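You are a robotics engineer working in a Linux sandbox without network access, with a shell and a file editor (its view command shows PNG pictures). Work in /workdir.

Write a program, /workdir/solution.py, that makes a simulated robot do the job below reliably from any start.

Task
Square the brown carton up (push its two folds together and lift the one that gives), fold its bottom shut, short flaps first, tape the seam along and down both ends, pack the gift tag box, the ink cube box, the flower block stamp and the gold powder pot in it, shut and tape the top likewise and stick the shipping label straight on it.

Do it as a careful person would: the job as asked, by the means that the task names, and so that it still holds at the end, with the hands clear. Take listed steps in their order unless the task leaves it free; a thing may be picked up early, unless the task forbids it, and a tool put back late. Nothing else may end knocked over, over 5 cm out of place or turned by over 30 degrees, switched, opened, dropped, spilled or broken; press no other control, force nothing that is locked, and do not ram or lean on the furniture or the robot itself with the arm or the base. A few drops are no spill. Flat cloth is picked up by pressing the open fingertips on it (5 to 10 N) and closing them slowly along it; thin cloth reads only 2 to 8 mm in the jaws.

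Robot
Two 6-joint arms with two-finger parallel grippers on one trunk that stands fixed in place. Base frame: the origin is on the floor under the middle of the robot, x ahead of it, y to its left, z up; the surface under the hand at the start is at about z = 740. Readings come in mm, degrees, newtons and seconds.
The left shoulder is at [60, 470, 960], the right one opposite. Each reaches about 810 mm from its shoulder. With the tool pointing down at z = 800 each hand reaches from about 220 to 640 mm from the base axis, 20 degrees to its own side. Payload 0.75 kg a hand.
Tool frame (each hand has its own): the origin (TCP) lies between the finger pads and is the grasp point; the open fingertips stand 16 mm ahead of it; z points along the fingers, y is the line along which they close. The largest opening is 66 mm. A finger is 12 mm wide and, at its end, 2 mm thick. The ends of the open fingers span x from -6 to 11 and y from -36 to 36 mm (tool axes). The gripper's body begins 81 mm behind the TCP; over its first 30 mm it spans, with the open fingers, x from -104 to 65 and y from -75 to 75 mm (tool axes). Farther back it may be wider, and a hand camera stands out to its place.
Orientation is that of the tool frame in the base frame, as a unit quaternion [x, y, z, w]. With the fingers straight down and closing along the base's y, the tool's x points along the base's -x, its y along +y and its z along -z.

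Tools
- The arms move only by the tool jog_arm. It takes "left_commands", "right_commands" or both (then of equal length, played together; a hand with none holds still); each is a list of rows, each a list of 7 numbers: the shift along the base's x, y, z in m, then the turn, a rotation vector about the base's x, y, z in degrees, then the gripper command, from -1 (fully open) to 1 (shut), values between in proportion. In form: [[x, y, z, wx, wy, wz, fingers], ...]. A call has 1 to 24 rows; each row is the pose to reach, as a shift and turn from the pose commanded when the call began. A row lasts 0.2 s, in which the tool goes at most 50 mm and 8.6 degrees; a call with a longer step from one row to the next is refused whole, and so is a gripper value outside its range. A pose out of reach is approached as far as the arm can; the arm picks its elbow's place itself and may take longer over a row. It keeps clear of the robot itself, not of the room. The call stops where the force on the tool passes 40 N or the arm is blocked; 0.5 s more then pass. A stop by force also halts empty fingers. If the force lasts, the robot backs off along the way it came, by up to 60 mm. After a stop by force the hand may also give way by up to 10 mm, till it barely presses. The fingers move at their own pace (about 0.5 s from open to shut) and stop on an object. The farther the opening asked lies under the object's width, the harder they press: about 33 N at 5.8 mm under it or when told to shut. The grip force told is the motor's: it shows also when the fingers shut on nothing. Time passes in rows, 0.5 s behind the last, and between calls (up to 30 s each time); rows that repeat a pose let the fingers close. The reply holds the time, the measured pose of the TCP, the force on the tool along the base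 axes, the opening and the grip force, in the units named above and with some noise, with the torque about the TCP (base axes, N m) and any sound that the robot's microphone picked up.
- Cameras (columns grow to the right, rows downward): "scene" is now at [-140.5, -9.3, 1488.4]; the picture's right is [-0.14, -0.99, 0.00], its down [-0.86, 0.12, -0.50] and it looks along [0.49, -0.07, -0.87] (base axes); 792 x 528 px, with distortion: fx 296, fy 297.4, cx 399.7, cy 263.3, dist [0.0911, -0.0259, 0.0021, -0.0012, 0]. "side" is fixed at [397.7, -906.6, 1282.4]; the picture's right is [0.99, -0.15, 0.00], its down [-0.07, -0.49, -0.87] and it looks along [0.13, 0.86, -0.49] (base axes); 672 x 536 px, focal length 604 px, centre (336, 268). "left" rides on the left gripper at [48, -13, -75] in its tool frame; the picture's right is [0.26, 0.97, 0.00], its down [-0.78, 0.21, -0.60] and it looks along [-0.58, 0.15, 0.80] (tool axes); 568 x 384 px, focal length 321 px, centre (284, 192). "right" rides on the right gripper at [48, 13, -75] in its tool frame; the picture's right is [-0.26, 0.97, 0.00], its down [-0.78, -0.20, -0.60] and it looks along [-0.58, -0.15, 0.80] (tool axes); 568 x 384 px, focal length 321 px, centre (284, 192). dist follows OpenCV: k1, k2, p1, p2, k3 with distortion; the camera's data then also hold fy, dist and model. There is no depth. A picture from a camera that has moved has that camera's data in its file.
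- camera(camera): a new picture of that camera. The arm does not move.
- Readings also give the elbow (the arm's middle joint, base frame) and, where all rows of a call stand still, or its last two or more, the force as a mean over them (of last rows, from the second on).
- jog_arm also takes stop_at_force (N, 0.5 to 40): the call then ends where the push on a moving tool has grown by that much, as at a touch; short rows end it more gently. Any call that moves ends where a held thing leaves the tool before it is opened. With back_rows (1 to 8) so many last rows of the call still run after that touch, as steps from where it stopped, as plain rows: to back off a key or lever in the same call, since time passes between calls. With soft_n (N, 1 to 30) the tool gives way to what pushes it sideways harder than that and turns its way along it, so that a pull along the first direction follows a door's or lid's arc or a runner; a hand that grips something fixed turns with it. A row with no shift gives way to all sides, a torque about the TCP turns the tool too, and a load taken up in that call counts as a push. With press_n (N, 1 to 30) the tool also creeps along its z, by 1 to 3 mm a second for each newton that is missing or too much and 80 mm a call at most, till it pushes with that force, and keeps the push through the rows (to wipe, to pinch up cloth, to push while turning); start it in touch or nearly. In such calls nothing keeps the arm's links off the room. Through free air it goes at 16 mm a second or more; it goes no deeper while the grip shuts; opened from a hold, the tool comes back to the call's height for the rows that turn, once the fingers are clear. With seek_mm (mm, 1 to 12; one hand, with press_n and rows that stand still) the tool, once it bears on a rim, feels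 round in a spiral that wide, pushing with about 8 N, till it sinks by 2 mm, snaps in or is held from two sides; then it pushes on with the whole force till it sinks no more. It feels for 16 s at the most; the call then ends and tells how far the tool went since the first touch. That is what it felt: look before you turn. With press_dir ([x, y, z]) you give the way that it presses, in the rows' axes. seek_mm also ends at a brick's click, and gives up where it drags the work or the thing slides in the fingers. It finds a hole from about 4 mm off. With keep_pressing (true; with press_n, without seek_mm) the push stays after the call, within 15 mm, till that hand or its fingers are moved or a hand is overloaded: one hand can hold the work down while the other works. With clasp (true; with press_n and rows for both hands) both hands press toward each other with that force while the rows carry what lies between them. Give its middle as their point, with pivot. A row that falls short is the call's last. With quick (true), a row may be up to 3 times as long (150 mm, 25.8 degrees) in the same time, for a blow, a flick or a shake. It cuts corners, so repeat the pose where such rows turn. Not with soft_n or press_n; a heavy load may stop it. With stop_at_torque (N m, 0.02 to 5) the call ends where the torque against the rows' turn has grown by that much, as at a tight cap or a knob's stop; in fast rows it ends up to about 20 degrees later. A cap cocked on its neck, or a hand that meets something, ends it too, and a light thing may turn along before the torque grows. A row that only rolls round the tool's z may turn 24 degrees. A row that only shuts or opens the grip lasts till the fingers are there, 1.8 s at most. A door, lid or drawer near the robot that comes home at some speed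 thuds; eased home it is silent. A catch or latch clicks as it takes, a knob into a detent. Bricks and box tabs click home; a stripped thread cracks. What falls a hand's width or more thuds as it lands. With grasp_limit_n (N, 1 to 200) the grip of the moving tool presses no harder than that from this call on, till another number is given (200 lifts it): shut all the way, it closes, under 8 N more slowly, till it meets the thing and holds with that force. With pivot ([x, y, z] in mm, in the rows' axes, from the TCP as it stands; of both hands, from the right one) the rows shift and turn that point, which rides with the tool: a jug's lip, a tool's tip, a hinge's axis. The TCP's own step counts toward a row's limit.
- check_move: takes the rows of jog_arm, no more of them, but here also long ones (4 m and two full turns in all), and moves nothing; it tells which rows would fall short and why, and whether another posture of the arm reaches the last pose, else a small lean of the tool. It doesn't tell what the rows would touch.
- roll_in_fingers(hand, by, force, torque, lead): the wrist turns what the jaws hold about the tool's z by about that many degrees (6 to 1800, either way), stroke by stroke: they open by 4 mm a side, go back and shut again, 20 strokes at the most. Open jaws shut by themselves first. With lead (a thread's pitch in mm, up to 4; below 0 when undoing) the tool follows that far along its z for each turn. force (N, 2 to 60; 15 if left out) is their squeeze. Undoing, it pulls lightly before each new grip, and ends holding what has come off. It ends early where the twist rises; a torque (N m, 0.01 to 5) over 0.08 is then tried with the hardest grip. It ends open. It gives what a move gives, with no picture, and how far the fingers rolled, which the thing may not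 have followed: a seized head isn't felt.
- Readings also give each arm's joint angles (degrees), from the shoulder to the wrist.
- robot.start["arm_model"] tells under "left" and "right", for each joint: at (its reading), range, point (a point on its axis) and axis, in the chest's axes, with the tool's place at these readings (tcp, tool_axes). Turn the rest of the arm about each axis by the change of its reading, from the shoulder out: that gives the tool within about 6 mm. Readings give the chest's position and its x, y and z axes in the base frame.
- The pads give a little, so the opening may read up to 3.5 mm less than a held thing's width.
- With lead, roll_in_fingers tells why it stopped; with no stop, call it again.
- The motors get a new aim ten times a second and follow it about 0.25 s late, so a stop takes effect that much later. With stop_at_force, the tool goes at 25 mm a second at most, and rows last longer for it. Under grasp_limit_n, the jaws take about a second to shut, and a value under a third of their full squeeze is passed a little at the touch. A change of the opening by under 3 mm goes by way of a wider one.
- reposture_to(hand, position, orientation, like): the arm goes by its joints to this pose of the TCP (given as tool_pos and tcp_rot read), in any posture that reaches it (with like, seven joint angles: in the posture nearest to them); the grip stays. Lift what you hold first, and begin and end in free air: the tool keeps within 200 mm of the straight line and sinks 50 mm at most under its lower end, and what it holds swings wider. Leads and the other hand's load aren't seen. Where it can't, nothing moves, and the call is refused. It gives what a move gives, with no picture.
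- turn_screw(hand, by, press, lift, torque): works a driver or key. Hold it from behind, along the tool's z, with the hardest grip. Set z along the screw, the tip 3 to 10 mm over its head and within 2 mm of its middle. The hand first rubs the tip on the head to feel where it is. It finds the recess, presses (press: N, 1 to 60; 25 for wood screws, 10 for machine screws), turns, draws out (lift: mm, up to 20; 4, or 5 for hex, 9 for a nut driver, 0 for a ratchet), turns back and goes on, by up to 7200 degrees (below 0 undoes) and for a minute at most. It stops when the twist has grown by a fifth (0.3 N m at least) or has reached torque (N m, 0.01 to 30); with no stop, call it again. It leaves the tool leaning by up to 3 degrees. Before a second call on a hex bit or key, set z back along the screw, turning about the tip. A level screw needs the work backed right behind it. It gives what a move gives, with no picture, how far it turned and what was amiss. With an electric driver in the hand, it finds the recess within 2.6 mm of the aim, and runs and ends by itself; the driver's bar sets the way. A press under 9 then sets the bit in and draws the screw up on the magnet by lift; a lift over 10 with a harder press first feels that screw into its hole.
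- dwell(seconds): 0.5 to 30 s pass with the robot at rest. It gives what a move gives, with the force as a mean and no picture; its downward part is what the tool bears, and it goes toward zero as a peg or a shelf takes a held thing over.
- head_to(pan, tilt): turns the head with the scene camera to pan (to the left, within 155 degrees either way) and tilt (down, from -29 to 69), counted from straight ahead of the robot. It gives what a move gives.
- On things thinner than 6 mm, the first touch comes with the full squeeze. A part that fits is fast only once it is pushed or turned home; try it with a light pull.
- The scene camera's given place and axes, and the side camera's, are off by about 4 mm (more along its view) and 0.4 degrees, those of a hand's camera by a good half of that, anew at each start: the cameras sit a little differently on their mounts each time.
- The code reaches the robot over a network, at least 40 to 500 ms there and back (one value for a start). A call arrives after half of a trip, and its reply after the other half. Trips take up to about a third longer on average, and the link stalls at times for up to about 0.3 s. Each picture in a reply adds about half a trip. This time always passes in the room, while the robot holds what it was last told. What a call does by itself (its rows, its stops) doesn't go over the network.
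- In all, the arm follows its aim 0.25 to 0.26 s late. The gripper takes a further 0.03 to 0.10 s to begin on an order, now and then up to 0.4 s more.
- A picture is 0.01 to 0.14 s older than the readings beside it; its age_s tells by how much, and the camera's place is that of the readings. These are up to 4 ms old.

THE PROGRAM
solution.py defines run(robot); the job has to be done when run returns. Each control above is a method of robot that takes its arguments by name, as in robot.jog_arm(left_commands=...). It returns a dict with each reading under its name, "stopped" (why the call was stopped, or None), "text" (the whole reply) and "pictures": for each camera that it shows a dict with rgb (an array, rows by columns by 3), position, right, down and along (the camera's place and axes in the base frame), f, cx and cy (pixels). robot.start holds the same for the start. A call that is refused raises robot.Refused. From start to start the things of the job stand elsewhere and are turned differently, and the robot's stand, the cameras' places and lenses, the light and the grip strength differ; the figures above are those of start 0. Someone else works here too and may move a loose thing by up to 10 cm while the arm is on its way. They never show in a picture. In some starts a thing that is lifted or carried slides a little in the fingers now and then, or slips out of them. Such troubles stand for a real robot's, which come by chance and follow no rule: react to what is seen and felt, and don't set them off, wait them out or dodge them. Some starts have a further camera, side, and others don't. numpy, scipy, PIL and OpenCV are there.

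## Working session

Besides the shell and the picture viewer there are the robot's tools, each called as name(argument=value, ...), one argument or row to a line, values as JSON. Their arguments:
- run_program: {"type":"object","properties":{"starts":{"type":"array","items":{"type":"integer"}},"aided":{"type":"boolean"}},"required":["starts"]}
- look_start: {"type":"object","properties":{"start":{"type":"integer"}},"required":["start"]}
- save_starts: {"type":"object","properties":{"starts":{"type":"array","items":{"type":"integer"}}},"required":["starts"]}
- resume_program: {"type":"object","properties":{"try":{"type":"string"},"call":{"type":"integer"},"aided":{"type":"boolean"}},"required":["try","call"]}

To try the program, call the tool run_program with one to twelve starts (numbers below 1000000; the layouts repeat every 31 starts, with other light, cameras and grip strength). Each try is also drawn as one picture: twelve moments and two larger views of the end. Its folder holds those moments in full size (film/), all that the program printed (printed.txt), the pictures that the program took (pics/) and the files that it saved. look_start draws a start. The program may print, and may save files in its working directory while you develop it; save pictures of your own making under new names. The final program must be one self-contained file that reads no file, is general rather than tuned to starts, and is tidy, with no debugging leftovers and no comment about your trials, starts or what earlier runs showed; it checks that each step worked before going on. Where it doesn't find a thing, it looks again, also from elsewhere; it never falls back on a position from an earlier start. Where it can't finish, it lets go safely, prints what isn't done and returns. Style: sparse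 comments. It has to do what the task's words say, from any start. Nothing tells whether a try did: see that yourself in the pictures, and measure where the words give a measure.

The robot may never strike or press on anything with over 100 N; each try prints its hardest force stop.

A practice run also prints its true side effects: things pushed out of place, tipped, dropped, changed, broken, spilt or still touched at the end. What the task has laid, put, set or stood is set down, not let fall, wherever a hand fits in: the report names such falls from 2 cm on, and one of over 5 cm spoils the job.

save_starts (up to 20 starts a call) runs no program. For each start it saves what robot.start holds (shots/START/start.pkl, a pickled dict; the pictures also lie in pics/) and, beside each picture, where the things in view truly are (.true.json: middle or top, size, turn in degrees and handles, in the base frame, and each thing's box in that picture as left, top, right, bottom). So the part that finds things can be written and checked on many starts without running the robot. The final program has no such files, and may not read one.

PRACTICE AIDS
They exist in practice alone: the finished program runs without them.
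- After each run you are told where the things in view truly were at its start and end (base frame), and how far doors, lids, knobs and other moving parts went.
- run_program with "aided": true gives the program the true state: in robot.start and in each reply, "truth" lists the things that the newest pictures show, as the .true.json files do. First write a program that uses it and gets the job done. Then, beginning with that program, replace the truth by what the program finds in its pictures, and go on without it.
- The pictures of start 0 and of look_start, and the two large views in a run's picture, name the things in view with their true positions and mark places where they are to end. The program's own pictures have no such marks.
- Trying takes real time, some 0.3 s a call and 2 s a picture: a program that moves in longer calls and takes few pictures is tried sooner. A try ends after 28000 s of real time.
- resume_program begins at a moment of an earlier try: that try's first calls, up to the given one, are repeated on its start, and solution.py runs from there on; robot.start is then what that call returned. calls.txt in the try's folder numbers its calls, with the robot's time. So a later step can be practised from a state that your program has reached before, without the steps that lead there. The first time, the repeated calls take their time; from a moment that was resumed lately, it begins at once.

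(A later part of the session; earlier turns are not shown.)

```bash
cd /workdir && cat src/b_view.py src/c_space.py src/d_carton.py
```

```text
# ---------------------------------------------------------------- pictures

class View:
    """A picture with its camera."""

    def __init__(self, picture):
        self.rgb = np.asarray(picture["rgb"])
        u, _, v = np.linalg.svd(np.column_stack([picture["right"], picture["down"], picture["along"]]))
        self.pose = Pose(picture["position"], u @ v)
        self.focal = vec(picture["f"], picture.get("fy", picture["f"]))
        self.centre = vec(picture["cx"], picture["cy"]) - 0.5
        self.lens = np.array(picture.get("dist", np.zeros(5)), float)
        self.smooth = cv2.GaussianBlur(self.rgb.astype(np.float32), (0, 0), 0.7)
        r, g, _ = cv2.split(self.smooth)
        self.green = (g - r) / (g + r + 12)

    def project(self, P):
        q = self.pose.local(P)
        depth = np.maximum(q[..., 2], 1e-3)
        x, y = np.clip(q[..., 0] / depth, -1.8, 1.8), np.clip(q[..., 1] / depth, -1.8, 1.8)
        k1, k2, p1, p2, k3 = self.lens
        r = x * x + y * y
        gain = 1 + r * (k1 + r * (k2 + r * k3))
        bent = [x * gain + 2 * p1 * x * y + p2 * (r + 2 * x * x), y * gain + p1 * (r + 2 * y * y) + 2 * p2 * x * y]
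        return np.stack(bent, -1) * self.focal + self.centre

    def local_rays(self, uv):
        uv = np.asarray(uv, float)
        if not uv.size:
            return np.zeros((0, 3))
        flat = cv2.undistortPoints(((uv - self.centre) / self.focal).reshape(-1, 1, 2), np.eye(3), self.lens)
        return np.concatenate([flat.reshape(uv.shape), np.ones(uv.shape[:-1] + (1,))], -1)

    def hit(self, uv, z):
        """Where the pixels' rays meet the height z."""
        d = self.local_rays(uv) @ self.pose.R.T
        return self.pose.p + d * ((z - self.pose.p[2]) / d[..., 2])[..., None]

    def sample(self, image, P):
        """The image's values at a 2-D array of points; NaN outside."""
        uv = self.project(P).astype(np.float32)
        return cv2.remap(image, uv[..., 0], uv[..., 1], cv2.INTER_LINEAR, borderValue=(np.nan,) * 3)


def grid(plane, xs, ys):
    X, Y = np.meshgrid(xs, ys, indexing="ij")
    return plane(np.stack([X, Y, np.zeros_like(X)], -1))


def blobs(mask, least):
    """The pixel lists (row, column) of the mask's regions, largest first."""
    count, labels, stats, _ = cv2.connectedComponentsWithStats(mask.astype(np.uint8), connectivity=4)
    order = sorted(range(1, count), key=lambda i: -stats[i, cv2.CC_STAT_AREA])
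    return [np.argwhere(labels == i) for i in order if stats[i, cv2.CC_STAT_AREA] >= least]


def disc(size):
    return cv2.getStructuringElement(cv2.MORPH_ELLIPSE, (size, size))


# ---------------------------------------------------------------- calibration on the cutting mat

MAT = vec(180, 220)


def mat_marks(kind):
    """Points on the mat's rim or grid lines, and the lines' normals."""
    points, normals = [], []
    for axis in (0, 1):
        across, along = np.eye(3)[axis], np.eye(3)[1 - axis]
        if kind == "rim":
            places, step = (-MAT[axis], MAT[axis]), 4.0
        else:
            pitch = 50 if kind == "heavy" else 10
            places, step = [c for c in range(10 - int(MAT[axis]), int(MAT[axis]), 10) if c % pitch == 0], 10.0
        for c in places:
            for t in np.arange(15 - MAT[1 - axis], MAT[1 - axis] - 14, step):
                points.append(across * c + along * t)
                normals.append(across * (np.sign(c) if kind == "rim" else 1))
    return np.array(points), np.array(normals)


MAT_MARKS = {kind: mat_marks(kind) for kind in ("rim", "heavy", "thin")}


def find_marks(view, kind, reach):
    """With the view's pose in the mat's frame: rays to the marks found, their lines and pixels per mm."""
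    P, N = MAT_MARKS[kind]
    uv = view.project(P)
    seen = (view.pose.local(P)[:, 2] > 30) & (uv > -40).all(1) & (uv < np.add(view.rgb.shape[1::-1], 40)).all(1)
    if not seen.any():
        return np.zeros((0, 3)), np.zeros((0, 3)), np.zeros((0, 3)), np.zeros(0)
    P, N = P[seen], N[seen]
    T = np.cross(N, EZ)
    half, step = max(3, round(3 * view.pose.p[2] / view.focal[0])), 0.5 if reach > 5 else 0.25
    t, k = np.arange(-reach - half, reach + half + 0.01, step), int(half / step)
    X = P[:, None] + N[:, None] * t[None, :, None]
    green = view.sample(view.green, X)
    if kind == "rim":
        total = np.cumsum(np.clip(np.nan_to_num(green) / 0.1, -1, 1), 1)
        score = (2 * total[:, k:-k] - total[:, :-2 * k] - total[:, 2 * k:]) / (2 * k)
        found = score.max(1) > 0.55
        slope = np.nan_to_num(np.gradient(view.sample(view.smooth[..., 0] - view.smooth[..., 1], X), axis=1))
        weight = np.clip(slope[:, k:-k], 0, None) ** 2
    else:
        light = np.log(1 + sum(view.sample(view.smooth[..., 1], X + T[:, None] * s) for s in (-2.5, 0, 2.5)))
        score = np.nan_to_num(light[:, k:-k] - np.maximum(light[:, :-2 * k], light[:, 2 * k:]), nan=-1)
        score[~((green[:, :-2 * k] > 0.06) & (green[:, 2 * k:] > 0.06))] = -1
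        found = score.max(1) > (0.12 if kind == "heavy" else 0.035)
        weight = np.clip(score - 0.5 * score.max(1, keepdims=True), 0, None)
    weight = weight * (np.abs(np.arange(score.shape[1]) - score.argmax(1)[:, None]) <= 0.7 * k)
    Q = P + N * ((weight * t[k:-k]).sum(1) / (weight.sum(1) + 1e-9))[:, None]
    uv = view.project(Q)
    a, b = view.project(Q + T) - uv, view.project(Q + N) - uv
    scale = np.abs(a[:, 0] * b[:, 1] - a[:, 1] * b[:, 0]) / (np.linalg.norm(a, axis=1) + 1e-9)
    if kind == "thin":
        found &= scale > 0.6
    return view.local_rays(uv[found]), P[found], N[found], scale[found]


def mark_errors(camera, marks):
    rays, P, N, scale = marks
    d = rays @ camera.R.T
    return ((camera.p - d * (camera.p[2] / d[:, 2])[:, None] - P) * N).sum(1) * scale


def nudge(x):
    return Pose(x[:3], turn(x[3:6]))


def register(view, mat, stages):
    """Aligns a picture with the mat, coarse to fine. Returns the marks and the camera in the mat's frame."""
    view = copy.copy(view)
    view.pose = start = mat.inv() @ view.pose
    x = np.zeros(6)
    for kinds, tolerance, (mm, degrees) in stages:
        marks = [np.concatenate(part) for part in zip(*[find_marks(view, *kind) for kind in kinds])]
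        if len(marks[0]) < 30:
            return None
        x, e, _ = gauss_newton(lambda x: np.r_[mark_errors(start @ nudge(x), marks), x[:3] / mm, x[3:] / degrees],
                               x, 8, np.r_[np.full(len(marks[0]), tolerance), np.full(6, 1e3)])
        view.pose = start @ nudge(x)
    good = np.abs(e[:-6]) < 0.6
    if good.sum() < 100 or np.median(np.abs(e[:-6])) > 0.25:
        return None
    return [part[good] for part in marks], view.pose


SCENE_STAGES = [([("rim", 25)], 3, (1, 0.2)), ([("rim", 10)], 1, (2, 0.3)), ([("rim", 5)], 0.5, (8, 0.8))]
HAND_STAGES = [([("rim", 35)], 4, (0.7, 0.2)), ([("rim", 12)], 1.5, (0.7, 0.2)),
               ([("rim", 8), ("heavy", 8)], 1.5, (10, 3)), ([("rim", 5), ("heavy", 5)], 1.5, (10, 3)),
               ([("rim", 3), ("thin", 3)], 0.5, (30, 10)), ([("rim", 3), ("thin", 2)], 0.5, (30, 10))]


def find_mat(view):
    """The mat's frame: the place where a green rectangle of its size has the best rim."""
    xs, ys = np.arange(100, 850, 4.0), np.arange(-500, 600, 4.0)
    green = np.clip(np.nan_to_num(view.sample(view.green, grid(Pose(EZ * TABLE, np.eye(3)), xs, ys))) / 0.1, -1, 1)
    X, Y = np.meshgrid(np.arange(-260, 261, 4.0), np.arange(-280, 281, 4.0), indexing="ij")
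    best = (0, None)
    for yaw in np.arange(-12, 12.1, 1.5):
        out = np.maximum(np.abs(X * cos(yaw) + Y * sin(yaw)) - MAT[0], np.abs(Y * cos(yaw) - X * sin(yaw)) - MAT[1])
        kernel = (-np.sign(out) * (np.abs(out) < 16)).astype(np.float32)
        score = cv2.filter2D(green, -1, kernel / np.abs(kernel).sum(), borderType=cv2.BORDER_CONSTANT)
        i, j = np.unravel_index(score.argmax(), score.shape)
        if score[i, j] > best[0]:
            best = (score[i, j], Pose((xs[i], ys[j], TABLE), rz(yaw)))
    return best[1] if best[0] > 0.4 else None


class Calibration:
    """Joint offsets, camera mounts and the mat's place, fitted to all pictures of the mat at once."""

    SPREAD = np.r_[10, 10, 1.5, np.tile(np.r_[[1.5] * 6, [2.0] * 3, [0.25] * 3], 2), 3, 3, 5, [0.4] * 3]

    def __init__(self, rig, scene, mat):
        self.rig, self.scene, self.mat = rig, scene.pose, mat
        self.shots, self.x = [], np.zeros(len(self.SPREAD))

    def add(self, view):
        found = register(view, self.rig.mat, SCENE_STAGES if view.name == "scene" else HAND_STAGES)
        if found is None:
            return False
        marks, camera = found
        _, _, covariance = gauss_newton(lambda x: mark_errors(camera @ nudge(x), marks) / 0.5, np.zeros(6), 1)
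        floor = np.diag(np.r_[[0.3] * 3, [0.08] * 3] ** 2) * (0.05 if view.name == "scene" else 1)
        shot = {"name": view.name, "camera": camera, "weight": np.linalg.cholesky(np.linalg.inv(covariance + floor)).T}
        if view.name != "scene":
            arm = self.rig[view.name]
            shot["q"] = arm.q - arm.offset
            shot["on_tool"] = forward(view.name, arm.q_read).inv() @ arm.read @ view.on_tool
        self.shots.append(shot)
        self.fit()
        return True

    def unpack(self, x):
        arms = {h: (x[3 + 12 * i:9 + 12 * i], nudge(x[9 + 12 * i:])) for i, h in enumerate(HANDS)}
        return Pose(self.mat.p + vec(x[0], x[1], 0), rz(x[2]) @ self.mat.R), arms, nudge(x[27:])

    def errors(self, x):
        mat, arms, head = self.unpack(x)
        out = []
        for shot in self.shots:
            name = shot["name"]
            if name == "scene":
                camera = self.scene @ head
            else:
                camera = forward(name, shot["q"] + arms[name][0]) @ shot["on_tool"] @ arms[name][1]
            miss = (mat @ shot["camera"]).inv() @ camera
            out.append(shot["weight"] @ np.r_[miss.p, np.degrees(cv2.Rodrigues(miss.R)[0].ravel())])
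        return np.array(out)

    def fit(self):
        robust = np.r_[np.full(6 * len(self.shots), 3.0), np.full(len(self.x), 1e3)]
        self.x = gauss_newton(lambda x: np.r_[self.errors(x).ravel(), x / self.SPREAD], self.x, 3, robust)[0]
        self.rig.mat, arms, self.rig.head = self.unpack(self.x)
        for h in HANDS:
            self.rig[h].offset, self.rig[h].mount = arms[h]

    def count(self, name):
        fits = np.linalg.norm(self.errors(self.x), axis=1) < 8
        return sum(ok and shot["name"] == name for ok, shot in zip(fits, self.shots))


def rest_pose(hand):
    return Pose((330, -SIDE[hand] * 520, 1060), aim(0))


def survey_pose(hand, spot, yaw, pitch, roll, distance):
    """The tool pose whose camera sees spot between the fingers; angles as for the right hand."""
    s = SIDE[hand]
    R = aim(s * yaw, pitch, s * roll)
    return Pose(spot - R @ (unit([-0.4, -0.1 * s, 0.9]) * distance + vec(48, 13 * s, -75)), R)


SURVEY = [((-130, -170), 20, 95, 0, 330), ((-130, -170), 50, 80, 100, 300), ((130, -170), 30, 80, -90, 310),
          ((-110, 150), 65, 55, 150, 330), ((130, -170), 80, 30, 160, 300), ((-130, -170), 100, 55, 80, 280),
          ((-130, -170), 0, 60, -110, 290), ((130, 150), 45, 60, 0, 380), ((130, -170), 40, 75, 20, 300),
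          ((-130, -170), 60, 60, -150, 300)]


def calibrate(rig):
    rig.move({h: rest_pose(h) for h in HANDS}, speed=45)
    for pan, tilt in ((2, 50), (-10, 45), (15, 55)):
        rig.call("head_to", pan=pan, tilt=tilt)
        scene = rig.look("scene")
        rig.mat = find_mat(scene)
        if rig.mat is not None:
            fit = Calibration(rig, scene, rig.mat)
            if fit.add(scene):
                break
    else:
        raise Failed("the cutting mat was not found")
    for hand in HANDS:
        for (x, y), *angles in SURVEY:
            pose = survey_pose(hand, rig.mat(x, SIDE[hand] * y, 0), *angles)
            if fit.count(hand) < 6 and inverse(hand, pose) is not None:
                rig.swing(hand, pose)
                fit.add(rig.look(hand))
        rig.swing(hand, rest_pose(hand))
        if fit.count(hand) < 3:
            raise Failed(f"the {hand} arm could not be calibrated")
    return fit


# ---------------------------------------------------------------- keeping clear

def block(pose, low, high):
    """A box given by two corners in a frame, as (frame of its middle, half sizes)."""
    low, high = vec(*low), vec(*high)
    return Pose(pose((low + high) / 2), pose.R), np.abs(high - low) / 2


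WORLD = Pose(np.zeros(3), np.eye(3))


def hand_balls(hand, width):
    """Balls (x, y, z, radius) in the tool frame that cover the fingers, then the rest of the hand."""
    balls = []
    for z in (13, 4, -8, -22, -38, -55, -72):
        radius = min(2.5 + (16 - z) * 0.16, 12)
        spread = min(6 + (16 - z) * 0.3, 27) - radius
        balls += [(1.5 + a * spread, b * (width / 2 + radius - 1), z, radius) for a in (-1, 1) for b in (-1, 1)]
    balls += [(x, y, -97, 16) for x in (-8, 10) for y in np.linspace(-61, 61, 7)]
    s = SIDE[hand]
    balls += [(52, 13 * s, -92, 15), (32, 13 * s, -100, 10), (-10, 0, -135, 29), (-5, 0, -168, 29), (0, 0, -200, 33),
              (-55, 0, -138, 17), (-88, -6, -126, 26), (-88, 6, -126, 26)]
    return np.array(balls, float)


FINGER_BALLS = 28


def arm_balls(hand, q, local):
    tool, _, points = chain(hand, q)
    forearm = points[3] + np.linspace(0.12, 1, 9)[:, None] * (points[2] - points[3])
    return np.r_[tool(local[:, :3]), forearm], np.r_[local[:, 3], 38, 40, 38, np.full(6, 30.0)]


class Space:
    """What one arm, with what it carries, has to keep clear of."""

    def __init__(self, rig, hand, without=(), other=True, width=None):
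        self.hand, arm = hand, rig[hand]
        self.local = hand_balls(hand, arm.width if width is None else width)
        if arm.cargo is not None:
            self.local = np.r_[self.local, arm.cargo]
        self.names, blocks = [], []
        for name, thing in rig.things.items():
            if name not in without:
                parts = thing if isinstance(thing, list) else thing.blocks()
                blocks += parts
                self.names += [name] * len(parts)
        self.axes = np.array([b.R for b, _ in blocks])
        self.middles = np.array([b.p @ b.R for b, _ in blocks])
        self.halves = np.array([half for _, half in blocks])
        self.other = None
        if other:
            mate = rig[HANDS[hand == "left"]]
            local = hand_balls(mate.hand, mate.width)
            self.other = arm_balls(mate.hand, mate.q, local if mate.cargo is None else np.r_[local, mate.cargo])
            self.names.append("other arm")

    def gaps(self, q, first=0):
        """The distance to each obstacle, of the balls from first on."""
        centres, radii = (part[first:] for part in arm_balls(self.hand, q, self.local))
        out = np.abs(centres @ self.axes - self.middles[:, None]) - self.halves[:, None]
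        gaps = (np.linalg.norm(np.maximum(out, 0), axis=2) + np.minimum(out.max(2), 0) - radii).min(1)
        if self.other is None:
            return gaps
        return np.r_[gaps, (cdist(centres, self.other[0]) - radii[:, None] - self.other[1]).min()]

    def route(self, start, goal, margin=25.0):
        """Joint angles to pass through; the margin shrinks near ends that are themselves close to something."""
        ends = [(q, self.gaps(q)) for q in (start, goal)]

        def free(a, b):
            way = joint_line(a, b, 14)
            for q in way[np.argsort(-np.arange(len(way)) * 0.618 % 1)]:
                need = np.min([g - 2 + 0.15 * np.abs((q - e) * LEVER).sum() for e, g in ends], axis=0)
                if (self.gaps(q) < np.minimum(need, margin)).any():
                    return False
            return True

        if free(start, goal):
            return [goal]
        rng = np.random.default_rng(0)
        trees = [[[start]], [[goal]]]
        for _ in range(500):
            side = int(len(trees[0]) > len(trees[1])) if rng.random() < 0.7 else rng.integers(2)
            path = trees[side][rng.integers(len(trees[side]))]
            pose = forward(self.hand, path[-1])
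            shift = (-pose.R[:, 2] * rng.uniform(0, 90) + EZ * rng.uniform(0, 90) + rng.normal(0, 20, 3)
                     + unit(SHOULDER[self.hand] - pose.p) * rng.uniform(0, 70))
            via = inverse(self.hand, pose + shift * rng.uniform(0.3, 1), path[-1])
            if via is not None and len(path) > 1 and rng.random() < 0.5:
                via[3:] += ((goal, start)[side] - via)[3:] * rng.random(3)
            if via is None or abs(via[4]) < 12 or not free(path[-1], via):
                continue
            trees[side].append(path + [via])
            for mate in sorted(trees[1 - side], key=lambda p: len(p) + rng.random())[:4] + trees[1 - side][-2:]:
                if free(via, mate[-1]):
                    whole = path + [via] + mate[::-1]
                    whole = whole[::-1] if side else whole
                    short = [start]
                    while len(whole) > 1:
                        whole = whole[next(i for i in range(len(whole) - 1, 0, -1)
                                           if i == 1 or free(whole[0], whole[i])):]
                        short.append(whole[0])
                    return short[1:]
        raise Failed(f"no free way for the {self.hand} arm")


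LEVER = vec(7, 6, 5, 2, 3, 1)


def joint_line(a, b, step):
    """Joint angles from a to b; where the wrist passes through straight, the other joints wait."""
    corners = [a, b]
    if a[4] * b[4] < 0:
        middle = a + (b - a) * a[4] / (a[4] - b[4])
        corners[1:1] = [middle + np.eye(6)[4] * 11 * np.sign(end[4]) for end in (a, b)]
    out = []
    for a, b in zip(corners, corners[1:]):
        count = int(max(np.abs((b - a) * LEVER).sum() / step, np.abs(b - a).max() / 8)) + 1
        out += [a + (b - a) * t for t in np.arange(1, count + 1) / count]
    return np.array(out)


def follow(hand, q, poses):
    """The joint angles along straight moves through poses, and the least room to limits and wrist flips."""
    track, least = [q], room(q)
    for a, b in zip(poses, poses[1:]):
        far, angle = a.apart(b)
        count = int(max(far / 20, angle / 8)) + 1
        for t in np.arange(1, count + 1) / count:
            q = inverse(hand, a.towards(b, t), track[-1])
            if q is None:
                return track, -1
            least = min(least, room(q), 35 - np.abs(q - track[-1]).max(), abs(q[4]) + 2)
            track.append(q)
    return track, least


def posture_for(rig, hand, poses):
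    """The posture in which to begin a run of poses, or None; of the roomy ones, the nearest."""
    rated = [(follow(hand, q, poses)[1], q) for q in postures(hand, poses[0])]
    rated = [(min(least, 15) - np.abs(q - rig[hand].q).sum() / 100, q) for least, q in rated if least > 1]
    return max(rated, key=lambda r: r[0])[1] if rated else None


def travel(rig, hand, *poses, grip=None, margin=25.0):
    """Goes through free air to the first pose, in a posture that suits the poses after it."""
    arm = rig[hand]
    goal = posture_for(rig, hand, poses)
    if goal is None:
        raise Failed(f"the {hand} arm does not reach {np.round(poses[0].p)}")
    grip = arm.grip if grip is None else grip
    space = Space(rig, hand, width=max(arm.width, 33 * (1 - grip)))
    route = [arm.goal] + space.route(arm.goal, goal, margin)
    arm.trim = np.zeros(6)
    stopped = rig.play({hand: [(q, grip, NOTHING) for a, b in zip(route, route[1:]) for q in joint_line(a, b, 55)]}, 1)
    if not stopped and np.abs(arm.q - goal).max() > 20:
        stopped = rig.swing(hand, poses[0], goal)
    if stopped:
        raise Failed(f"the {hand} arm was stopped on its way: {stopped}")


# ---------------------------------------------------------------- the carton's shape

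LENGTH, WIDTH, CARD, FLAP = 105.0, 75.0, 3.5, 75.0
SHORT, LONG = ((1, 0), (-1, 0)), ((0, 1), (0, -1))


def hinge_of(n):
    """Half the box's size along the wall's normal n, the hinge's height and half the flap's width."""
    return (LENGTH, 42.0, WIDTH - 3) if n[0] else (WIDTH, 46.0, LENGTH - 3)


class Carton:
    """The squared carton. Its frame has x along the seam and z towards the end being worked on."""

    def __init__(self, pose):
        self.pose = pose
        self.flaps = {(n, end): 0.0 for n in SHORT + LONG for end in (1, -1)}

    def flap(self, n, angle=None, end=1):
        """A flap's frame on its hinge: x runs out along the flap, z out of its outer face."""
        angle = self.flaps[n, end] if angle is None else angle
        half, height, _ = hinge_of(n)
        out, up = vec(*n, 0), EZ * end
        along, normal = up * cos(angle) - out * sin(angle), out * cos(angle) + up * sin(angle)
        return self.pose @ Pose(out * half + up * height, np.column_stack([along, np.cross(normal, along), normal]))

    def blocks(self):
        parts = []
        for n in SHORT + LONG:
            _, height, half = hinge_of(n)
            parts.append(block(self.flap(n, 0), (-2 * height, -half - 5, 0), (0, half + 5, CARD)))
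            parts += [block(self.flap(n, end=end), (0, -half, 0), (FLAP, half, CARD)) for end in (1, -1)]
        return parts
```

```bash
cd /workdir && cat dev/devtools.py dev/dry.py; for f in f6 f7 f8 f9 f10 f12 f14 f15 f16; do echo "### $f"; cat dev/$f.py; done
```

```text
# ---- development only
import pickle, json, time, base64, traceback
np.set_printoptions(precision=1, suppress=True, linewidth=170)
_T0 = time.time()
class DEV: calls=0; t=0; truth={}; n=0; robot=None
def log(*a):
    with open('log.txt', 'a') as f: print(f'[{DEV.calls} {DEV.t:.0f}s]', *a, file=f)
_call = Rig.call
def _dcall(self, name, **args):
    try: r = _call(self, name, **args)
    except Exception as e:
        log('REFUSED', name, e); raise
    if name != 'check_move': DEV.calls += 1
    DEV.t = r.get('t', DEV.t)
    if r.get('truth') is not None: DEV.truth = {t['name'].replace('brown carton ', ''): t for t in r['truth']}
    if name != 'camera':
        for l in r['text'].split('\n'):
            k = l.split(':')[0]
            if not (k.startswith(('left_', 'right_', 'chest', 'head pan')) or k == 't' or 'joints allow' in k): log('  text:', l[:260])
    return r
Rig.call = _dcall
_look = Rig.look
def _dlook(self, name):
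    v = _look(self, name); w = copy.copy(v); del w.smooth, w.green
    d = dict(w.__dict__); d['pose'] = (v.pose.p, v.pose.R); d.pop('on_tool', None); d['truth'] = DEV.truth
    d['arms'] = {h: (self[h].pose.p, self[h].pose.R, self[h].width, self[h].q) for h in HANDS}
    if self.mat is not None: d['mat'] = (self.mat.p, self.mat.R)
    pickle.dump(d, open(f'v{DEV.calls:03d}_{name}.pkl', 'wb')); cv2.imwrite(f'v{DEV.calls:03d}_{name}.jpg', v.rgb[:, :, ::-1], [1, 92])
    return v
Rig.look = _dlook
def side(rig):
    try: p = rig.call('camera', camera='side')['pictures']['side']
    except Exception: return
    cv2.imwrite(f'v{DEV.calls:03d}_side.jpg', p['rgb'][:, :, ::-1], [1, 92])
def st(rig, h):
    a = rig[h]; return f"{h[0]} p{a.pose.p} err{a.pose.p-a.target.p} {turn_of(a.pose.R@a.target.R.T)} F{a.force} w{a.width}"
def tr(*names):
    out = []
    for n, t in DEV.truth.items():
        if names and not any(k in n for k in names): continue
        out.append(f"{n}={t['now']:.0f}" if 'now' in t else f"{n}@{t.get('centre', t.get('top'))} y{t.get('yaw')} t{t.get('tilt')}")
    return '; '.join(out)
def enc(o):
    if isinstance(o, np.ndarray): return {'__a': o.tolist()}
    if isinstance(o, (np.floating, np.integer, np.bool_)): return o.item()
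    if isinstance(o, dict): return {'__d': [[k, enc(v)] for k, v in o.items()]}
    if isinstance(o, tuple): return {'__t': [enc(v) for v in o]}
    if isinstance(o, list): return [enc(v) for v in o]
    if o is DEV.robot: return {'__r': 0}
    if isinstance(o, View): return None
    if hasattr(o, '__dict__'): return {'__o': type(o).__name__, 'v': enc(o.__dict__)}
    return o
def tup(k): return tuple(map(tup,k)) if isinstance(k,list) else k
def dec(o):
    if isinstance(o, list): return [dec(v) for v in o]
    if not isinstance(o, dict): return o
    if '__a' in o: return np.array(o['__a'])
    if '__d' in o: return {tup(k): dec(v) for k, v in o['__d']}
    if '__t' in o: return tuple(dec(v) for v in o['__t'])
    if '__r' in o: return DEV.robot
    x = object.__new__(globals()[o['__o']]); x.__dict__.update(dec(o['v']))
    if o['__o']=='Arm': x.__dict__.setdefault('push',NOTHING); x.__dict__.setdefault('contact',TIP); x.__dict__.setdefault('cargo',None)
    if o['__o']=='Rig': x.__dict__.setdefault('things',{})
    return x
def ckpt(name, state):
    json.dump({'calls': DEV.calls, 't': DEV.t, 'state': enc(state)}, open(f'ck_{name}.json', 'w')); log('CKPT', name, 'real', round(time.time() - _T0))
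def restore(robot):
    DEV.robot = robot
    if RESUME is None: return None
    r = json.loads(RESUME); DEV.calls, DEV.t = r['calls'], r['t']; return dec(r['state'])
def tip(p,R): return Pose(vec(*p)-R@vec(2.5,0,16),R)
ROLLER_=vec(230,-37,0)
def gunpose(roller,az,e):
    R=rz(az)@ry(e)@rx(90); return Pose(vec(*roller)-R@ROLLER_,R)
def gun(): return str([(n,t.get('centre'),t.get('yaw'),t.get('tilt'),t.get('handles'),t.get('size')) for n,t in DEV.truth.items() if 'tape' in n])
def truegun():
    t=DEV.truth['teal tape gun']; return vec(*t['handles'][0]),vec(*t['centre']),t['yaw'],t['tilt']
def tipf(p,R,f=0): return Pose(vec(*p)-R@vec(2.5,34*f,16),R)
def er(rig,h):
    a=rig[h]; return f"{h[0]}e{a.pose.p-a.target.p} F{np.round(a.force).astype(int)}"
def angs():
    T=DEV.truth; g=lambda n: f"{T[n]['now']:.0f}" if n in T else '?'
    c=T.get('brown carton')
    return f"th{g('left wall')} B[{' '.join(g(k+' bottom flap') for k in ('left','right','front','back'))}] T[{' '.join(g(k+' top flap') for k in ('left','right','front','back'))}] "+(f"{[int(v) for v in c['centre']]} y{c['yaw']:.0f} t{c['tilt']}" if c else '')
def shot(rig,tag=''):
    side(rig); log(tag,angs(),'|',er(rig,'left'),er(rig,'right'))
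REC=[]
_upd=Arm.update
def _dupd(self,r):
    _upd(self,r); self.torque=np.array(r[self.hand+'_ft_torque'],float)
Arm.update=_dupd
def rec(rig):
    for h in HANDS:
        a=rig[h]; qc=inverse(h,a.command,a.q_read); qr=inverse(h,a.read,a.q_read)
        if qc is not None and qr is not None: REC.append((h,qc,qr,a.force,a.torque))
    pickle.dump(REC,open('rec.pkl','wb'))
def best(h,*poses):
    out=[]
    for q0 in postures(h,poses[0]):
        q=q0; m=room(q)
        for a,b in zip(poses,poses[1:]):
            for t in np.linspace(0,1,7)[1:]:
                ps=postures(h,a.towards(b,t))
                if not ps: m=-99; break
                n=min(ps,key=lambda x:np.abs(x-q).sum()); m=min(m,room(n),40-np.abs(n-q).max()); q=n
        out.append((m,q0))
    m,q=max(out,key=lambda o:o[0]); log('best',h,round(m),q); return q
def angs():
    T=DEV.truth; g=lambda n: f"{T[n]['now']:.0f}" if n in T else '?'
    c=T.get('brown carton'); th=[T[n]['now'] for n in ('left wall','right wall') if n in T]+[180-T[n]['now'] for n in ('back wall',) if n in T]
    return f"th{round(th[0]) if th else '?'} B[{' '.join(g(k+' bottom flap') for k in ('left','right','front','back'))}] T[{' '.join(g(k+' top flap') for k in ('left','right','front','back'))}] "+(f"{[int(v) for v in c['centre']]} y{c['yaw']:.0f} t{c['tilt']}" if c else '')
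def shot2(rig,tag=''):
    rig.look('scene'); T=DEV.truth; side(rig); DEV.truth={**T,**DEV.truth}; log(tag,angs(),'|',er(rig,'left'),er(rig,'right'))
def truebox():
    """box frame from truth of the walls' flaps (Z towards the bottom)"""
    T=DEV.truth; P=[];Q=[]
    for n,q in (('brown carton',(0,-76.7,0)),('back wall',(0,76.7,0)),('left wall',(-106.7,0,0)),('right wall',(106.7,0,0))):
        if n in T: P.append(T[n]['centre']); Q.append(q)
    for e,s in (('bottom',1),('top',-1)):
        for n,q in (('front',(0,-75,46*s)),('back',(0,75,46*s)),('left',(-105,0,42*s)),('right',(105,0,42*s))):
            if f'{n} {e} flap' in T: P.append(T[f'{n} {e} flap']['pivot']); Q.append(q)
    P,Q=np.array(P,float),np.array(Q,float); u,_,v=np.linalg.svd((P-P.mean(0)).T@(Q-Q.mean(0))); R=u@np.diag([1,1,np.linalg.det(u@v)])@v
    return Pose(P.mean(0)-R@Q.mean(0),R)
def shot2(rig,tag=''):
    rig.look('scene'); T=DEV.truth; side(rig); DEV.truth={**T,**DEV.truth}; B=truebox()
    log(tag,angs().split('] [')[0],'box',B.p,f'y{B.yaw:.0f}',np.round(B.R[:,2],2).tolist(),'|',er(rig,'left'),er(rig,'right')); return B
def flap(U,n,a,r,s=0,d=5.5):
    """point on the outside of the flap with outward normal n (box axes, U upright)"""
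    n=vec(*n,0); half,h=(105,42) if n[0] else (75,46)
    return U(n*half+EZ*h+(EZ*cos(a)-n*sin(a))*r+(n*cos(a)+EZ*sin(a))*d+np.cross(EZ,n)*s)
def upright(B): return Pose(B.p,rz(B.yaw))
def furnish(rig,gun=(479,-268,-7),feeder=(474,-449,-112),board=(412,348,177)):
    T=rig.things; m=rig.mat
    T['table']=[block(WORLD,(m.p[0]-215,-1200,600),(1400,1200,TABLE))]; T['platform']=[block(WORLD,(-300,-700,600),(175,700,835))]
    g=Pose((gun[0],gun[1],TABLE),rz(gun[2])); g=Pose(g(-93.5,-17.5,0),g.R)
    T['gun']=[block(g,(-65,-12,0),(70,12,45)),block(g,(70,-30,0),(180,80,58)),block(g,(180,-50,0),(243,0,56))]
    T['feeder']=[block(Pose((*feeder[:2],TABLE),rz(feeder[2])),(-60,-90,0),(60,60,76))]
    T['goods']=[block(Pose((*board[:2],TABLE),rz(board[2])),(-70,-145,0),(70,145,8)),block(Pose((*board[:2],TABLE),rz(board[2])),(-55,-135,0),(55,135,49))]
    T['sheet']=[block(m,(215,-200,0),(420,200,60)),block(m,(270,-200,0),(420,200,140)),block(m,(325,-200,0),(420,200,230))]
NAMES={(1,0):'right',(-1,0):'left',(0,1):'back',(0,-1):'front'}
def see(rig,box,tag='',pic=True):
    """carton belief from truth (box.flip: top end is up)"""
    if DRY: return
    rig.look('scene'); T=DEV.truth
    if pic: side(rig); DEV.truth={**T,**DEV.truth}
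    B=truebox(); flip=getattr(box,'flip',None)
    box.pose=B if flip is None else Pose(B.p,B.R@flip)
    for (n,end) in box.flaps:
        m=vec(*n,end) if flip is None else flip@vec(*n,end); k=f"{NAMES[round(m[0]),round(m[1])]} {'bottom' if m[2]>0 else 'top'} flap"
        if k in DEV.truth: box.flaps[n,end]=DEV.truth[k]['now']
    log(tag,angs().split('] [')[0],'box',box.pose.p,f'y{box.pose.yaw:.0f}',np.round(box.pose.R[:,2],2).tolist(),'|',er(rig,'left'),er(rig,'right'))
DRY=False
def edge_grip(box,n,end,angle,p=20,r=52,deep=12):
    F=box.flap(n,angle); inward=-end*box.pose.R[:,0]
    z=inward*cos(p)-F.R[:,0]*sin(p); y=np.cross(z,-F.R[:,0]*cos(p)-inward*sin(p))
    return Pose(F(r,0,CARD/2)-inward*(102-deep),frame(z,y))
GUN_BALLS=np.array([(x,0,0,19) for x in range(-50,70,22)]+[(125+27*cos(a),25+27*sin(a),0,30) for a in range(0,360,45)]+[(185,0,0,26),(205,-24,-12,15),(205,-24,12,15)]+[(230,-37,z,12) for z in (-14,0,14)],float)
# dry run of solution.py: perfect robot, reports reach errors and clearances
import sys,os,tempfile
src=open('/workdir/solution.py').read(); os.chdir(tempfile.mkdtemp()); G={}; exec(compile(src,'solution.py','exec'),G); globals().update({k:v for k,v in G.items() if not k.startswith('__')})
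G['DRY']=True; G['log']=lambda *a: print(*a); G['side']=lambda rig: None; G['ckpt']=lambda n,s: print('CKPT',n)
def where():
    f=sys._getframe(2); out=[]
    while f:
        if f.f_code.co_filename=='solution.py' and f.f_code.co_name not in ('move','go','jaws','settle','travel','play'): out.append(f'{f.f_code.co_name}:{f.f_lineno}')
        f=f.f_back
    return out[0] if out else '?'
def put(a,q,grip): a.goal=q; a.grip=grip; a.q_read=q-a.offset-FLEX*weight_torque(a.hand,q,a.load); a.read=forward(a.hand,a.q_read); a.width=33*(1-grip)
def play(self,tracks,hold,**o):
    w=where(); worst={}; lim={h:(99,99,0) for h in tracks}
    for i in range(len(next(iter(tracks.values())))):
        for h in tracks:
            q=tracks[h][i][0]; lim[h]=(min(lim[h][0],room(q)),min(lim[h][1],abs(q[4])),max(lim[h][2],np.abs(q-self[h].goal).max())); put(self[h],q,tracks[h][i][1]); self[h].push=tracks[h][i][2]
        for h in tracks:
            s=Space(self,h)
            for n,g,gb in zip(s.names,s.gaps(self[h].goal),s.gaps(self[h].goal,FINGER_BALLS)):
                if n=='carton': g=gb
                worst[h[0],n]=min(worst.get((h[0],n),999),g)
    bad=[f'{h}:{n} {g:.0f}' for (h,n),g in worst.items() if g<12]+[f'{h[0]}:room {l[0]:.0f} q4 {l[1]:.0f} step {l[2]:.0f}' for h,l in lim.items() if l[0]<5 or l[1]<8 or l[2]>20]
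    if bad: print(' ',w,'; '.join(bad))
def swing(self,hand,pose,near=None):
    q=self.solve(hand,pose,near); a=self[hand]; q0=a.goal; print(' ',where(),'swing',hand,q0.round(),q.round())
    for t in np.linspace(0,1,12): put(a,q0+(q-q0)*t,a.grip)
Rig.play=play; Rig.swing=swing; Rig.call=lambda self,name,**k: {'stopped':None}
t=time.time(); G['run'](None); print('dry ok',round(time.time()-t,1),'s')
### f6
def run(robot):
    S=restore(robot); rig=S['rig']; F=S['F']
    pin=lambda y,z: F@tipf((28,y,z),aim(85,50,90))
    def cr(a,push,pitch=75,low=0,s=0,y=-85):
        return F@tipf((105+s+147*cos(a)-push,y,3+150*sin(a)-low),aim(180,pitch,90),-1)
    rig.swing('left',pin(-140,60)); rig.swing('right',cr(0,-14)+EZ*90)
    rig.move({'left':(pin(-140,7.5),SHUT),'right':cr(0,-14)},speed=15); rig.settle(*HANDS,within=1)
    rig.go('left',pin(-112,7.5),speed=6)
    rig.go('left',pin(-112,4),push=-EZ*12,speed=4); shot(rig)
    u=-F.R[:,0]*6
    rig.go('right',cr(0,0),push=u,speed=4); shot(rig)
    for a in (10,20,30,45):
        rig.go('right',cr(a,0),push=u,speed=8); shot(rig,a)
        if DEV.truth['left wall']['now']<4: return
    ckpt('pin',S)
    rig.go('right',cr(25,2),cr(14,-4),cr(14,-20),cr(14,-20)+EZ*80,speed=12); shot(rig)
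    rig.go('left',pin(-125,10),pin(-160,60)); shot(rig); rig.look('scene'); log(tr('brown','wall'))
    ckpt('free',S)
### f7
def run(robot):
    S=restore(robot); rig=S['rig']; F=Pose((487,77,740),rz(-85))
    pin=lambda y,z: F@tipf((55,y,z),aim(80,42,90))
    def cr(a,push=0,pitch=75,low=0,y=-15):
        return F@tipf((105+150*cos(a)-push+3*sin(a),y,-2+150*sin(a)-low),aim(180,pitch,90),-1)
    rig.move({'left':pin(-135,12),'right':cr(14,-12)+EZ*30},{'left':pin(-102,11),'right':cr(14,-12)},speed=15)
    rig.go('left',pin(-102,5),push=-EZ*12,speed=4); shot(rig)
    u=-F.R[:,0]
    rig.go('right',cr(14),push=u*6,speed=4)
    rig.go('right',cr(30),cr(45,0,72),push=u*5,speed=12); shot(rig)
    rig.go('right',cr(60,0,68,4),cr(75,0,64,10),cr(90,0,60,18),push=u*4,speed=12); shot(rig)
    rig.go('right',cr(90,0,60,34),push=u*3-EZ*10,speed=5); shot(rig)
    ckpt('sq',S)
    h=vec(-105,-42,80)
    at=lambda a,r,yaw,d=3: F@tipf(h+vec(r*sin(a)-d*cos(a),-r*cos(a)-d*sin(a),0),aim(yaw,15,0))
    rig.go('left',pin(-102,20),pin(-170,70)); shot(rig)
    rig.swing('left',at(-60,110,45)+EZ*20); rig.go('left',at(-25,58,45),speed=20); shot(rig)
    ckpt('ready',S)
    for a,y in ((15,45),(45,50),(70,60),(90,68),(105,75)):
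        rig.go('left',at(a,58,y),speed=10); shot(rig,a)
    ckpt('in',S)
    rig.go('left',at(105,58,75).ahead(-90),speed=15); shot(rig)
    rig.call('dwell',seconds=5); shot(rig)
### f8
def run(robot):
    S=restore(robot); rig=S['rig']; F=Pose((488,81,740),rz(-83))
    pin=lambda y,z: F@tipf((55,y,z),aim(80,42,90))
    h=vec(-105,-42,85)
    at=lambda a,r,yaw,p,d=3: F@tipf(h+vec(r*sin(a)-d*cos(a),-r*cos(a)-d*sin(a),0),aim(yaw,p,0))
    rig.go('left',pin(-102,20),pin(-170,70),pin(-190,120)+vec(0,150,60))
    P=[at(-25,58,25,25),at(15,58,30,22),at(45,58,40,18),at(70,58,50,15),at(90,58,60,15),at(108,58,72,15)]
    up=P[0]+vec(-40,50,120)
    rig.swing('left',up,best('left',up,*P)); rig.go('left',P[0],speed=20); shot2(rig)
    ckpt('ready',S)
    for p in P[1:]:
        rig.go('left',p,speed=10); shot2(rig)
    ckpt('in',S)
    rig.go('left',P[-1].ahead(-90),speed=15); shot2(rig)
    rig.call('dwell',seconds=5); shot2(rig)
### f9
def run(robot):
    S=restore(robot); rig=S['rig']; F=Pose((488,81,740),rz(-83))
    h=vec(-105,-42,85)
    at=lambda a,r,yaw,p,d=3: F@tipf(h+vec(r*sin(a)-d*cos(a),-r*cos(a)-d*sin(a),0),aim(yaw,p,0))
    rig.go('left',at(118,58,78,12),speed=10); shot2(rig)
    R=rig['right'].target
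    rig.go('right',R+EZ*14,speed=4); shot2(rig)
    rig.go('right',R+F.R@vec(20,0,25),R+F.R@vec(60,0,80),speed=8); shot2(rig)
    rig.go('left',at(118,58,78,12).ahead(-25),speed=5); shot2(rig)
    rig.go('left',at(118,58,78,12).ahead(-110),speed=15); shot2(rig)
    rig.call('dwell',seconds=20); shot2(rig)
    ckpt('lock',S)
### f10
def run(robot):
    S=restore(robot); rig=S['rig']
    rig.go('right',rig['right'].target+vec(0,-100,40)); rig.swing('right',rest_pose('right'))
    B=shot2(rig); B=Pose((*B.p[:2],818.5),rz(B.yaw)@rx(90))
    B1=Pose((470,20,861),rz(-90))
    opts=[]
    for s in (1,-1):
        G=Pose((-5,76.7,108),frame((sin(45),0,-cos(45)),(0,s,0)))
        path=[B+EZ*25]+[Pose(B.p+(B1.p-B.p)*t+EZ*z,B.towards(B1,t).R) for t,z in ((.25,55),(.5,62),(.75,48),(1,22))]+[B1+EZ*2]
        P=[(B@G).ahead(-70),B@G]+[b@G for b in path]; q=best('left',*P); opts.append((np.abs(q-rig['left'].q).sum(),G,P,q))
    _,G,P,q=min(opts,key=lambda o:o[0])
    rig.go('left',rig['left'].target+vec(-20,30,70),grip=OPEN); rig.swing('left',P[0],q); rig.go('left',P[1],speed=15); rig.jaws('left',SHUT); shot2(rig)
    rig['left'].load=(0.1,vec(0,0,80))
    rig.go('left',P[2]); shot2(rig)
    rig.go('left',*P[3:5],speed=20); shot2(rig)
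    rig.go('left',*P[5:7],speed=20); shot2(rig)
    rig.go('left',P[7],speed=6); shot2(rig); rig['left'].load=None
    rig.jaws('left',OPEN); shot2(rig)
    rig.go('left',P[7].ahead(-50),P[7].ahead(-50)+vec(-40,120,20)); shot2(rig)
    ckpt('up',S)
### f12
def run(robot):
    S=restore(robot); rig=S['rig']; L=rig['left']
    U=upright(truebox() if DEV.truth else shot2(rig)); G=U.inv()@L.target
    U=Pose((440,60,861),rz(-90)); rig.go('left',L.target+EZ*8,U@G+EZ*8,U@G,speed=12); U=upright(shot2(rig))
    sh=lambda a,r,p=30: tipf(flap(U,(1,0),a,r,0,8),aim(80,p,0))
    P=[sh(-20,60),sh(20,60),sh(50,55),sh(80,48),sh(102,44)]
    rig.swing('right',P[0]+vec(0,-30,60),best('right',*P)); rig.go('right',P[0],grip=SHUT); rig.go('right',*P[1:],speed=12); shot2(rig)
    rig.jaws('left',OPEN)
    A=lambda x,z: tipf(U(x,0,z),aim(0,90,0))
    rig.go('left',L.target.ahead(-45)); rig.go('left',L.target+vec(-30,40,40)); rig.swing('left',A(-30,140),best('left',A(-30,140),A(0,40))); U=upright(shot2(rig))
    ckpt('b',S)
    rig.go('left',A(-28,100)); rig.settle('left',within=1); rig.go('left',A(-22,75),A(-10,50),A(0,44),A(0,39),speed=8); shot2(rig)
    rig.go('right',sh(60,48),sh(60,48).ahead(-90),speed=15); U=upright(shot2(rig))
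    ckpt('c',S)
    lo=lambda a,r,p=25,y=35: tipf(flap(U,(0,-1),a,r,20,7),aim(y,p,0))
    P=[lo(-20,68),lo(0,68),lo(20,62),lo(45,54)]
    rig.go('right',lo(-40,110)+vec(0,-80,0),P[0],by_joints=True); rig.go('right',P[1],speed=10); shot2(rig)
    rig.go('right',P[2],speed=8); shot2(rig)
    rig.go('right',P[3],speed=8); shot2(rig)
    ckpt('d',S)
    rig.go('left',A(0,150),speed=15); shot2(rig)
    rig.go('left',A(-120,200)); rig.go('right',lo(70,50,30),lo(97,45,35),speed=8); shot2(rig)
    ckpt('e',S)
### f14
def edge_grip(box,n,end,angle,p=20,r=52,deep=12):
    F=box.flap(n,angle); inward=-end*box.pose.R[:,0]
    z=inward*cos(p)-F.R[:,0]*sin(p); y=np.cross(z,-F.R[:,0]*cos(p)-inward*sin(p))
    return Pose(F(r,0,CARD/2)-inward*(102-deep),frame(z,y))
def run(robot):
    S=restore(robot); rig=S['rig']; L=rig['left']; R=rig['right']; furnish(rig)
    box=S['box']=rig.things['carton']=Carton(Pose((441.2,61.5,861),rz(-91))); box.flaps[(1,0),1]=box.flaps[(-1,0),1]=95
    U=box.pose; A=lambda x,z,p=90: tipf(U(x,0,z),aim(-1,90,0)).turned(rx(90-p),U(x,0,z))
    rig.go('left',A(1,36),speed=5); see(rig,box,pic=False)
    B=lambda a: edge_grip(box,(0,1),1,a); U=box.pose
    travel(rig,'right',B(0).ahead(-45),B(0),B(40),B(80),grip=opening(40)); rig.go('right',B(0),speed=12); rig.jaws('right',SHUT); see(rig,box); box.pose=U
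    rig.go('right',B(15),B(30),B(42),speed=8,push=-EZ*3); see(rig,box); box.pose=U
    ckpt('d',S)
    rig.go('left',A(0,100),A(-20,135,100),A(-90,150,130),speed=15); see(rig,box); box.pose=U
    rig.go('right',B(55),B(70),B(85),speed=8,push=-EZ*4); see(rig,box); V=box.pose
    C=lambda a: edge_grip(box,(0,-1),-1,a)
    travel(rig,'left',C(0).ahead(-45),C(0),C(40),C(80),grip=opening(40)); rig.go('left',C(0),speed=12); rig.jaws('left',SHUT); see(rig,box); box.pose=V
    rig.go('left',*[C(a) for a in (15,30,45,60,75,85)],speed=8,push=-EZ*3); see(rig,box); box.pose=V
    ckpt('e',S)
    rig.move(*[{'left':C(a),'right':B(a)} for a in (70,58,48)],speed=8); see(rig,box); box.pose=V
    rig.move({h:(None,opening(16)) for h in HANDS},hold=3); rig.move({'left':C(48).ahead(-70),'right':B(48).ahead(-70)},speed=10); see(rig,box)
    ckpt('f',S)
### f15
def edge_grip(box,n,end,angle,p=20,r=52,deep=12):
    F=box.flap(n,angle); inward=-end*box.pose.R[:,0]
    z=inward*cos(p)-F.R[:,0]*sin(p); y=np.cross(z,-F.R[:,0]*cos(p)-inward*sin(p))
    return Pose(F(r,0,CARD/2)-inward*(102-deep),frame(z,y))
def run(robot):
    S=restore(robot); rig=S['rig']; L=rig['left']; R=rig['right']; furnish(rig)
    box=S['box']=rig.things['carton']; U=box.pose; B=lambda a: edge_grip(box,(0,1),1,a)
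    rig.go('left',L.target+vec(-8,0,35),speed=12); see(rig,box); box.pose=U
    travel(rig,'left',edge_grip(box,(0,-1),-1,0).ahead(-60)); see(rig,box); box.pose=U
    rig.go('right',B(55),B(70),B(85),speed=8,push=-EZ*4); see(rig,box); V=box.pose
    C=lambda a: edge_grip(box,(0,-1),-1,a)
    travel(rig,'left',C(0).ahead(-45),C(0),C(40),C(80),grip=opening(40)); rig.go('left',C(0),speed=12); rig.jaws('left',SHUT); see(rig,box); box.pose=V
    rig.go('left',*[C(a) for a in (15,30,45,60,75,85)],speed=8,push=-EZ*3); see(rig,box); box.pose=V
    ckpt('e',S)
    rig.move(*[{'left':C(a),'right':B(a)} for a in (70,58,48)],speed=8); see(rig,box); box.pose=V
    rig.move({h:(None,opening(16)) for h in HANDS},hold=3); rig.move({'left':C(48).ahead(-70),'right':B(48).ahead(-70)},speed=10); see(rig,box)
    ckpt('f',S)
### f16
def run(robot):
    S=restore(robot); rig=S['rig']; L=rig['left']; R=rig['right']; furnish(rig)
    box=S['box']; B=lambda a: edge_grip(box,(0,1),1,a); C=lambda a: edge_grip(box,(0,-1),-1,a)
    rig.move(*[{'left':C(a),'right':B(a)} for a in (70,58,46)],speed=8)
    rig.jaws('right',opening(16)); rig.go('right',B(46).ahead(-70),speed=10); box.flaps[(0,1),1]=box.flaps[(0,-1),1]=42
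    G=Pose((479,-268,769),rz(-7)); G=Pose(G(-93.5,-17.5,0),G.R); hold=Pose((50,0,6),aim(180,90)); P=G@hold
    travel(rig,'right',P+EZ*110,P,grip=opening(44)); see(rig,box)
    U0=upright(box.pose); g=U0.inv()@L.target; U1=Pose((445,50,861),rz(-25))
    rig.go('left',*[U0.towards(U1,t)@g+EZ*3 for t in np.linspace(0,1,6)],U1@g,speed=12); box.pose=U1; see(rig,box)
    rig.jaws('left',opening(16)); rig.go('left',L.target.ahead(-70),speed=10); see(rig,box)
    ckpt('turned',S)
    U=upright(box.pose); H=lambda z,s=-45,p=45: U@tipf((s,0,z),aim(0,p,0))
    travel(rig,'left',H(125),H(50),grip=OPEN); rig.settle('left',within=1)
    rig.go('left',H(80),push=-EZ*5,speed=10); see(rig,box); rig.go('left',H(53),push=-EZ*20,speed=8); see(rig,box)
    ckpt('shut',S)
    rig.go('right',P+EZ*30); rig.settle('right'); rig.go('right',P,speed=10); rig.jaws('right',SHUT,4)
    hold=S['hold']=G.inv()@R.pose; log(hold.p); R.load=(0.4,hold.inv()(110,10,0)); R.cargo=np.c_[hold.inv()(GUN_BALLS[:,:3]),GUN_BALLS[:,3]]; del rig.things['gun']
    rig.go('right',P+EZ*20,speed=10,hold=0); rig.go('right',P+EZ*120,speed=25)
    U=upright(box.pose); T=lambda s,z,e: gunpose(U(s,0,49.5+z),U.yaw,e)@hold
    travel(rig,'right',T(145,-45,82),T(121,-45,82),T(121,0,80),T(108,12,72),T(40,12,60),T(-108,12,40)); rig.settle('right'); see(rig,box); log(gun())
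    ckpt('gun',S)
```

```bash
cd /workdir && ls runs | tail -8; D=$(ls -d runs/043*); ls $D $D/film; cat $D/log.txt | cut -c1-300; tail -30 $D/calls.txt | cut -c1-200
```

```text
036_start1
037_start1
038_start1
039_start1
040_start1
041_start1
042_start1
043_start1
runs/043_start1:
calls.txt
ck_gun.json
ck_shut.json
ck_turned.json
film
film.png
log.txt
pics
printed.txt
solution.py
v197_scene.jpg
v197_scene.pkl
v198_side.jpg
v200_scene.jpg
v200_scene.pkl
v201_side.jpg
v204_scene.jpg
v204_scene.pkl
v205_side.jpg
v210_scene.jpg
v210_scene.pkl
v211_side.jpg
v213_scene.jpg
v213_scene.pkl
v214_side.jpg
v225_scene.jpg
v225_scene.pkl
v226_side.jpg

runs/043_start1/film:
00_246s.png
01_260s.png
02_274s.png
03_287s.png
04_293s.png
05_298s.png
06_298s.png
07_308s.png
08_311s.png
09_328s.png
10_331s.png
11_331s.png
[198 287s]  th87 B[89 88 43 42] T[0 ? 1 ? box [429.8  51.7 866.6] y-91 [0.04, -0.03, 1.0] | le[-2.   0.8  1.1] F[ 5 -1  0] re[1.  0.1 0.6] F[ 2  2 -4]
[201 292s]  th87 B[89 88 44 42] T[0 ? 1 ? box [447.4  55.8 862. ] y-26 [0.01, 0.01, 1.0] | le[-0.3  0.3 -0.6] F[-2  3  4] re[1.9 0.2 2.9] F[ 4  2 -4]
[205 297s]  th87 B[88 88 38 42] T[0 ? 1 ? box [445.8  56.4 861. ] y-26 [0.01, 0.0, 1.0] | le[-0.2  0.9  0.1] F[ 3 -6 -3] re[2.  0.4 4. ] F[ 3  1 -3]
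[205 297s] CKPT turned real 92
[211 308s]  th87 B[89 89 56 60] T[0 ? ? ? box [446.2  56.2 861.1] y-26 [0.0, 0.0, 1.0] | le[-1.  -0.8  0.4] F[ 0 -2  9] re[2.5 0.3 6.2] F[ 3  2 -2]
[214 311s]  th87 B[90 90 90 90] T[0 ? 1 ? box [446.   56.6 861. ] y-26 [0.01, 0.0, 1.0] | le[-0.5  1.2 -0.7] F[-1 -4 22] re[2.6 0.3 6.6] F[ 2  1 -2]
[214 311s] CKPT shut real 112
[219 319s] [49.2  0.2  6.5]
[226 330s]  th87 B[90 90 90 90] T[0 ? 1 ? box [446.   56.6 861. ] y-26 [0.01, 0.0, 1.0] | le[-0.6  1.4 -0.8] F[ 0 -1 21] re[-0.2  1.  -0.2] F[-1  0 -8]
[226 330s] [('teal tape gun', [613.0, 1.0, 1011.0], 54.0, 125, [[566.0, -35.0, 1085.0]], [307.0, 125.0, 58.0])]
[226 330s] CKPT gun real 150
197 287.5 s camera
198 287.9 s camera
199 292.4 s jog_arm
200 292.8 s camera
201 293.2 s camera
202 294.9 s jog_arm
203 297.3 s jog_arm
204 297.6 s camera
205 298.0 s camera
206 303.5 s jog_arm
207 304.8 s jog_arm
208 306.0 s jog_arm
209 307.9 s jog_arm
210 308.3 s camera
211 308.7 s camera
212 310.6 s jog_arm
213 310.8 s camera
214 311.2 s camera
215 313.1 s jog_arm
216 314.3 s jog_arm
217 315.4 s jog_arm
218 317.0 s jog_arm
219 319.0 s jog_arm
220 320.1 s jog_arm
221 321.9 s jog_arm
222 327.5 s jog_arm
223 329.3 s jog_arm
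224 330.5 s jog_arm
225 330.7 s camera
226 331.1 s camera
```

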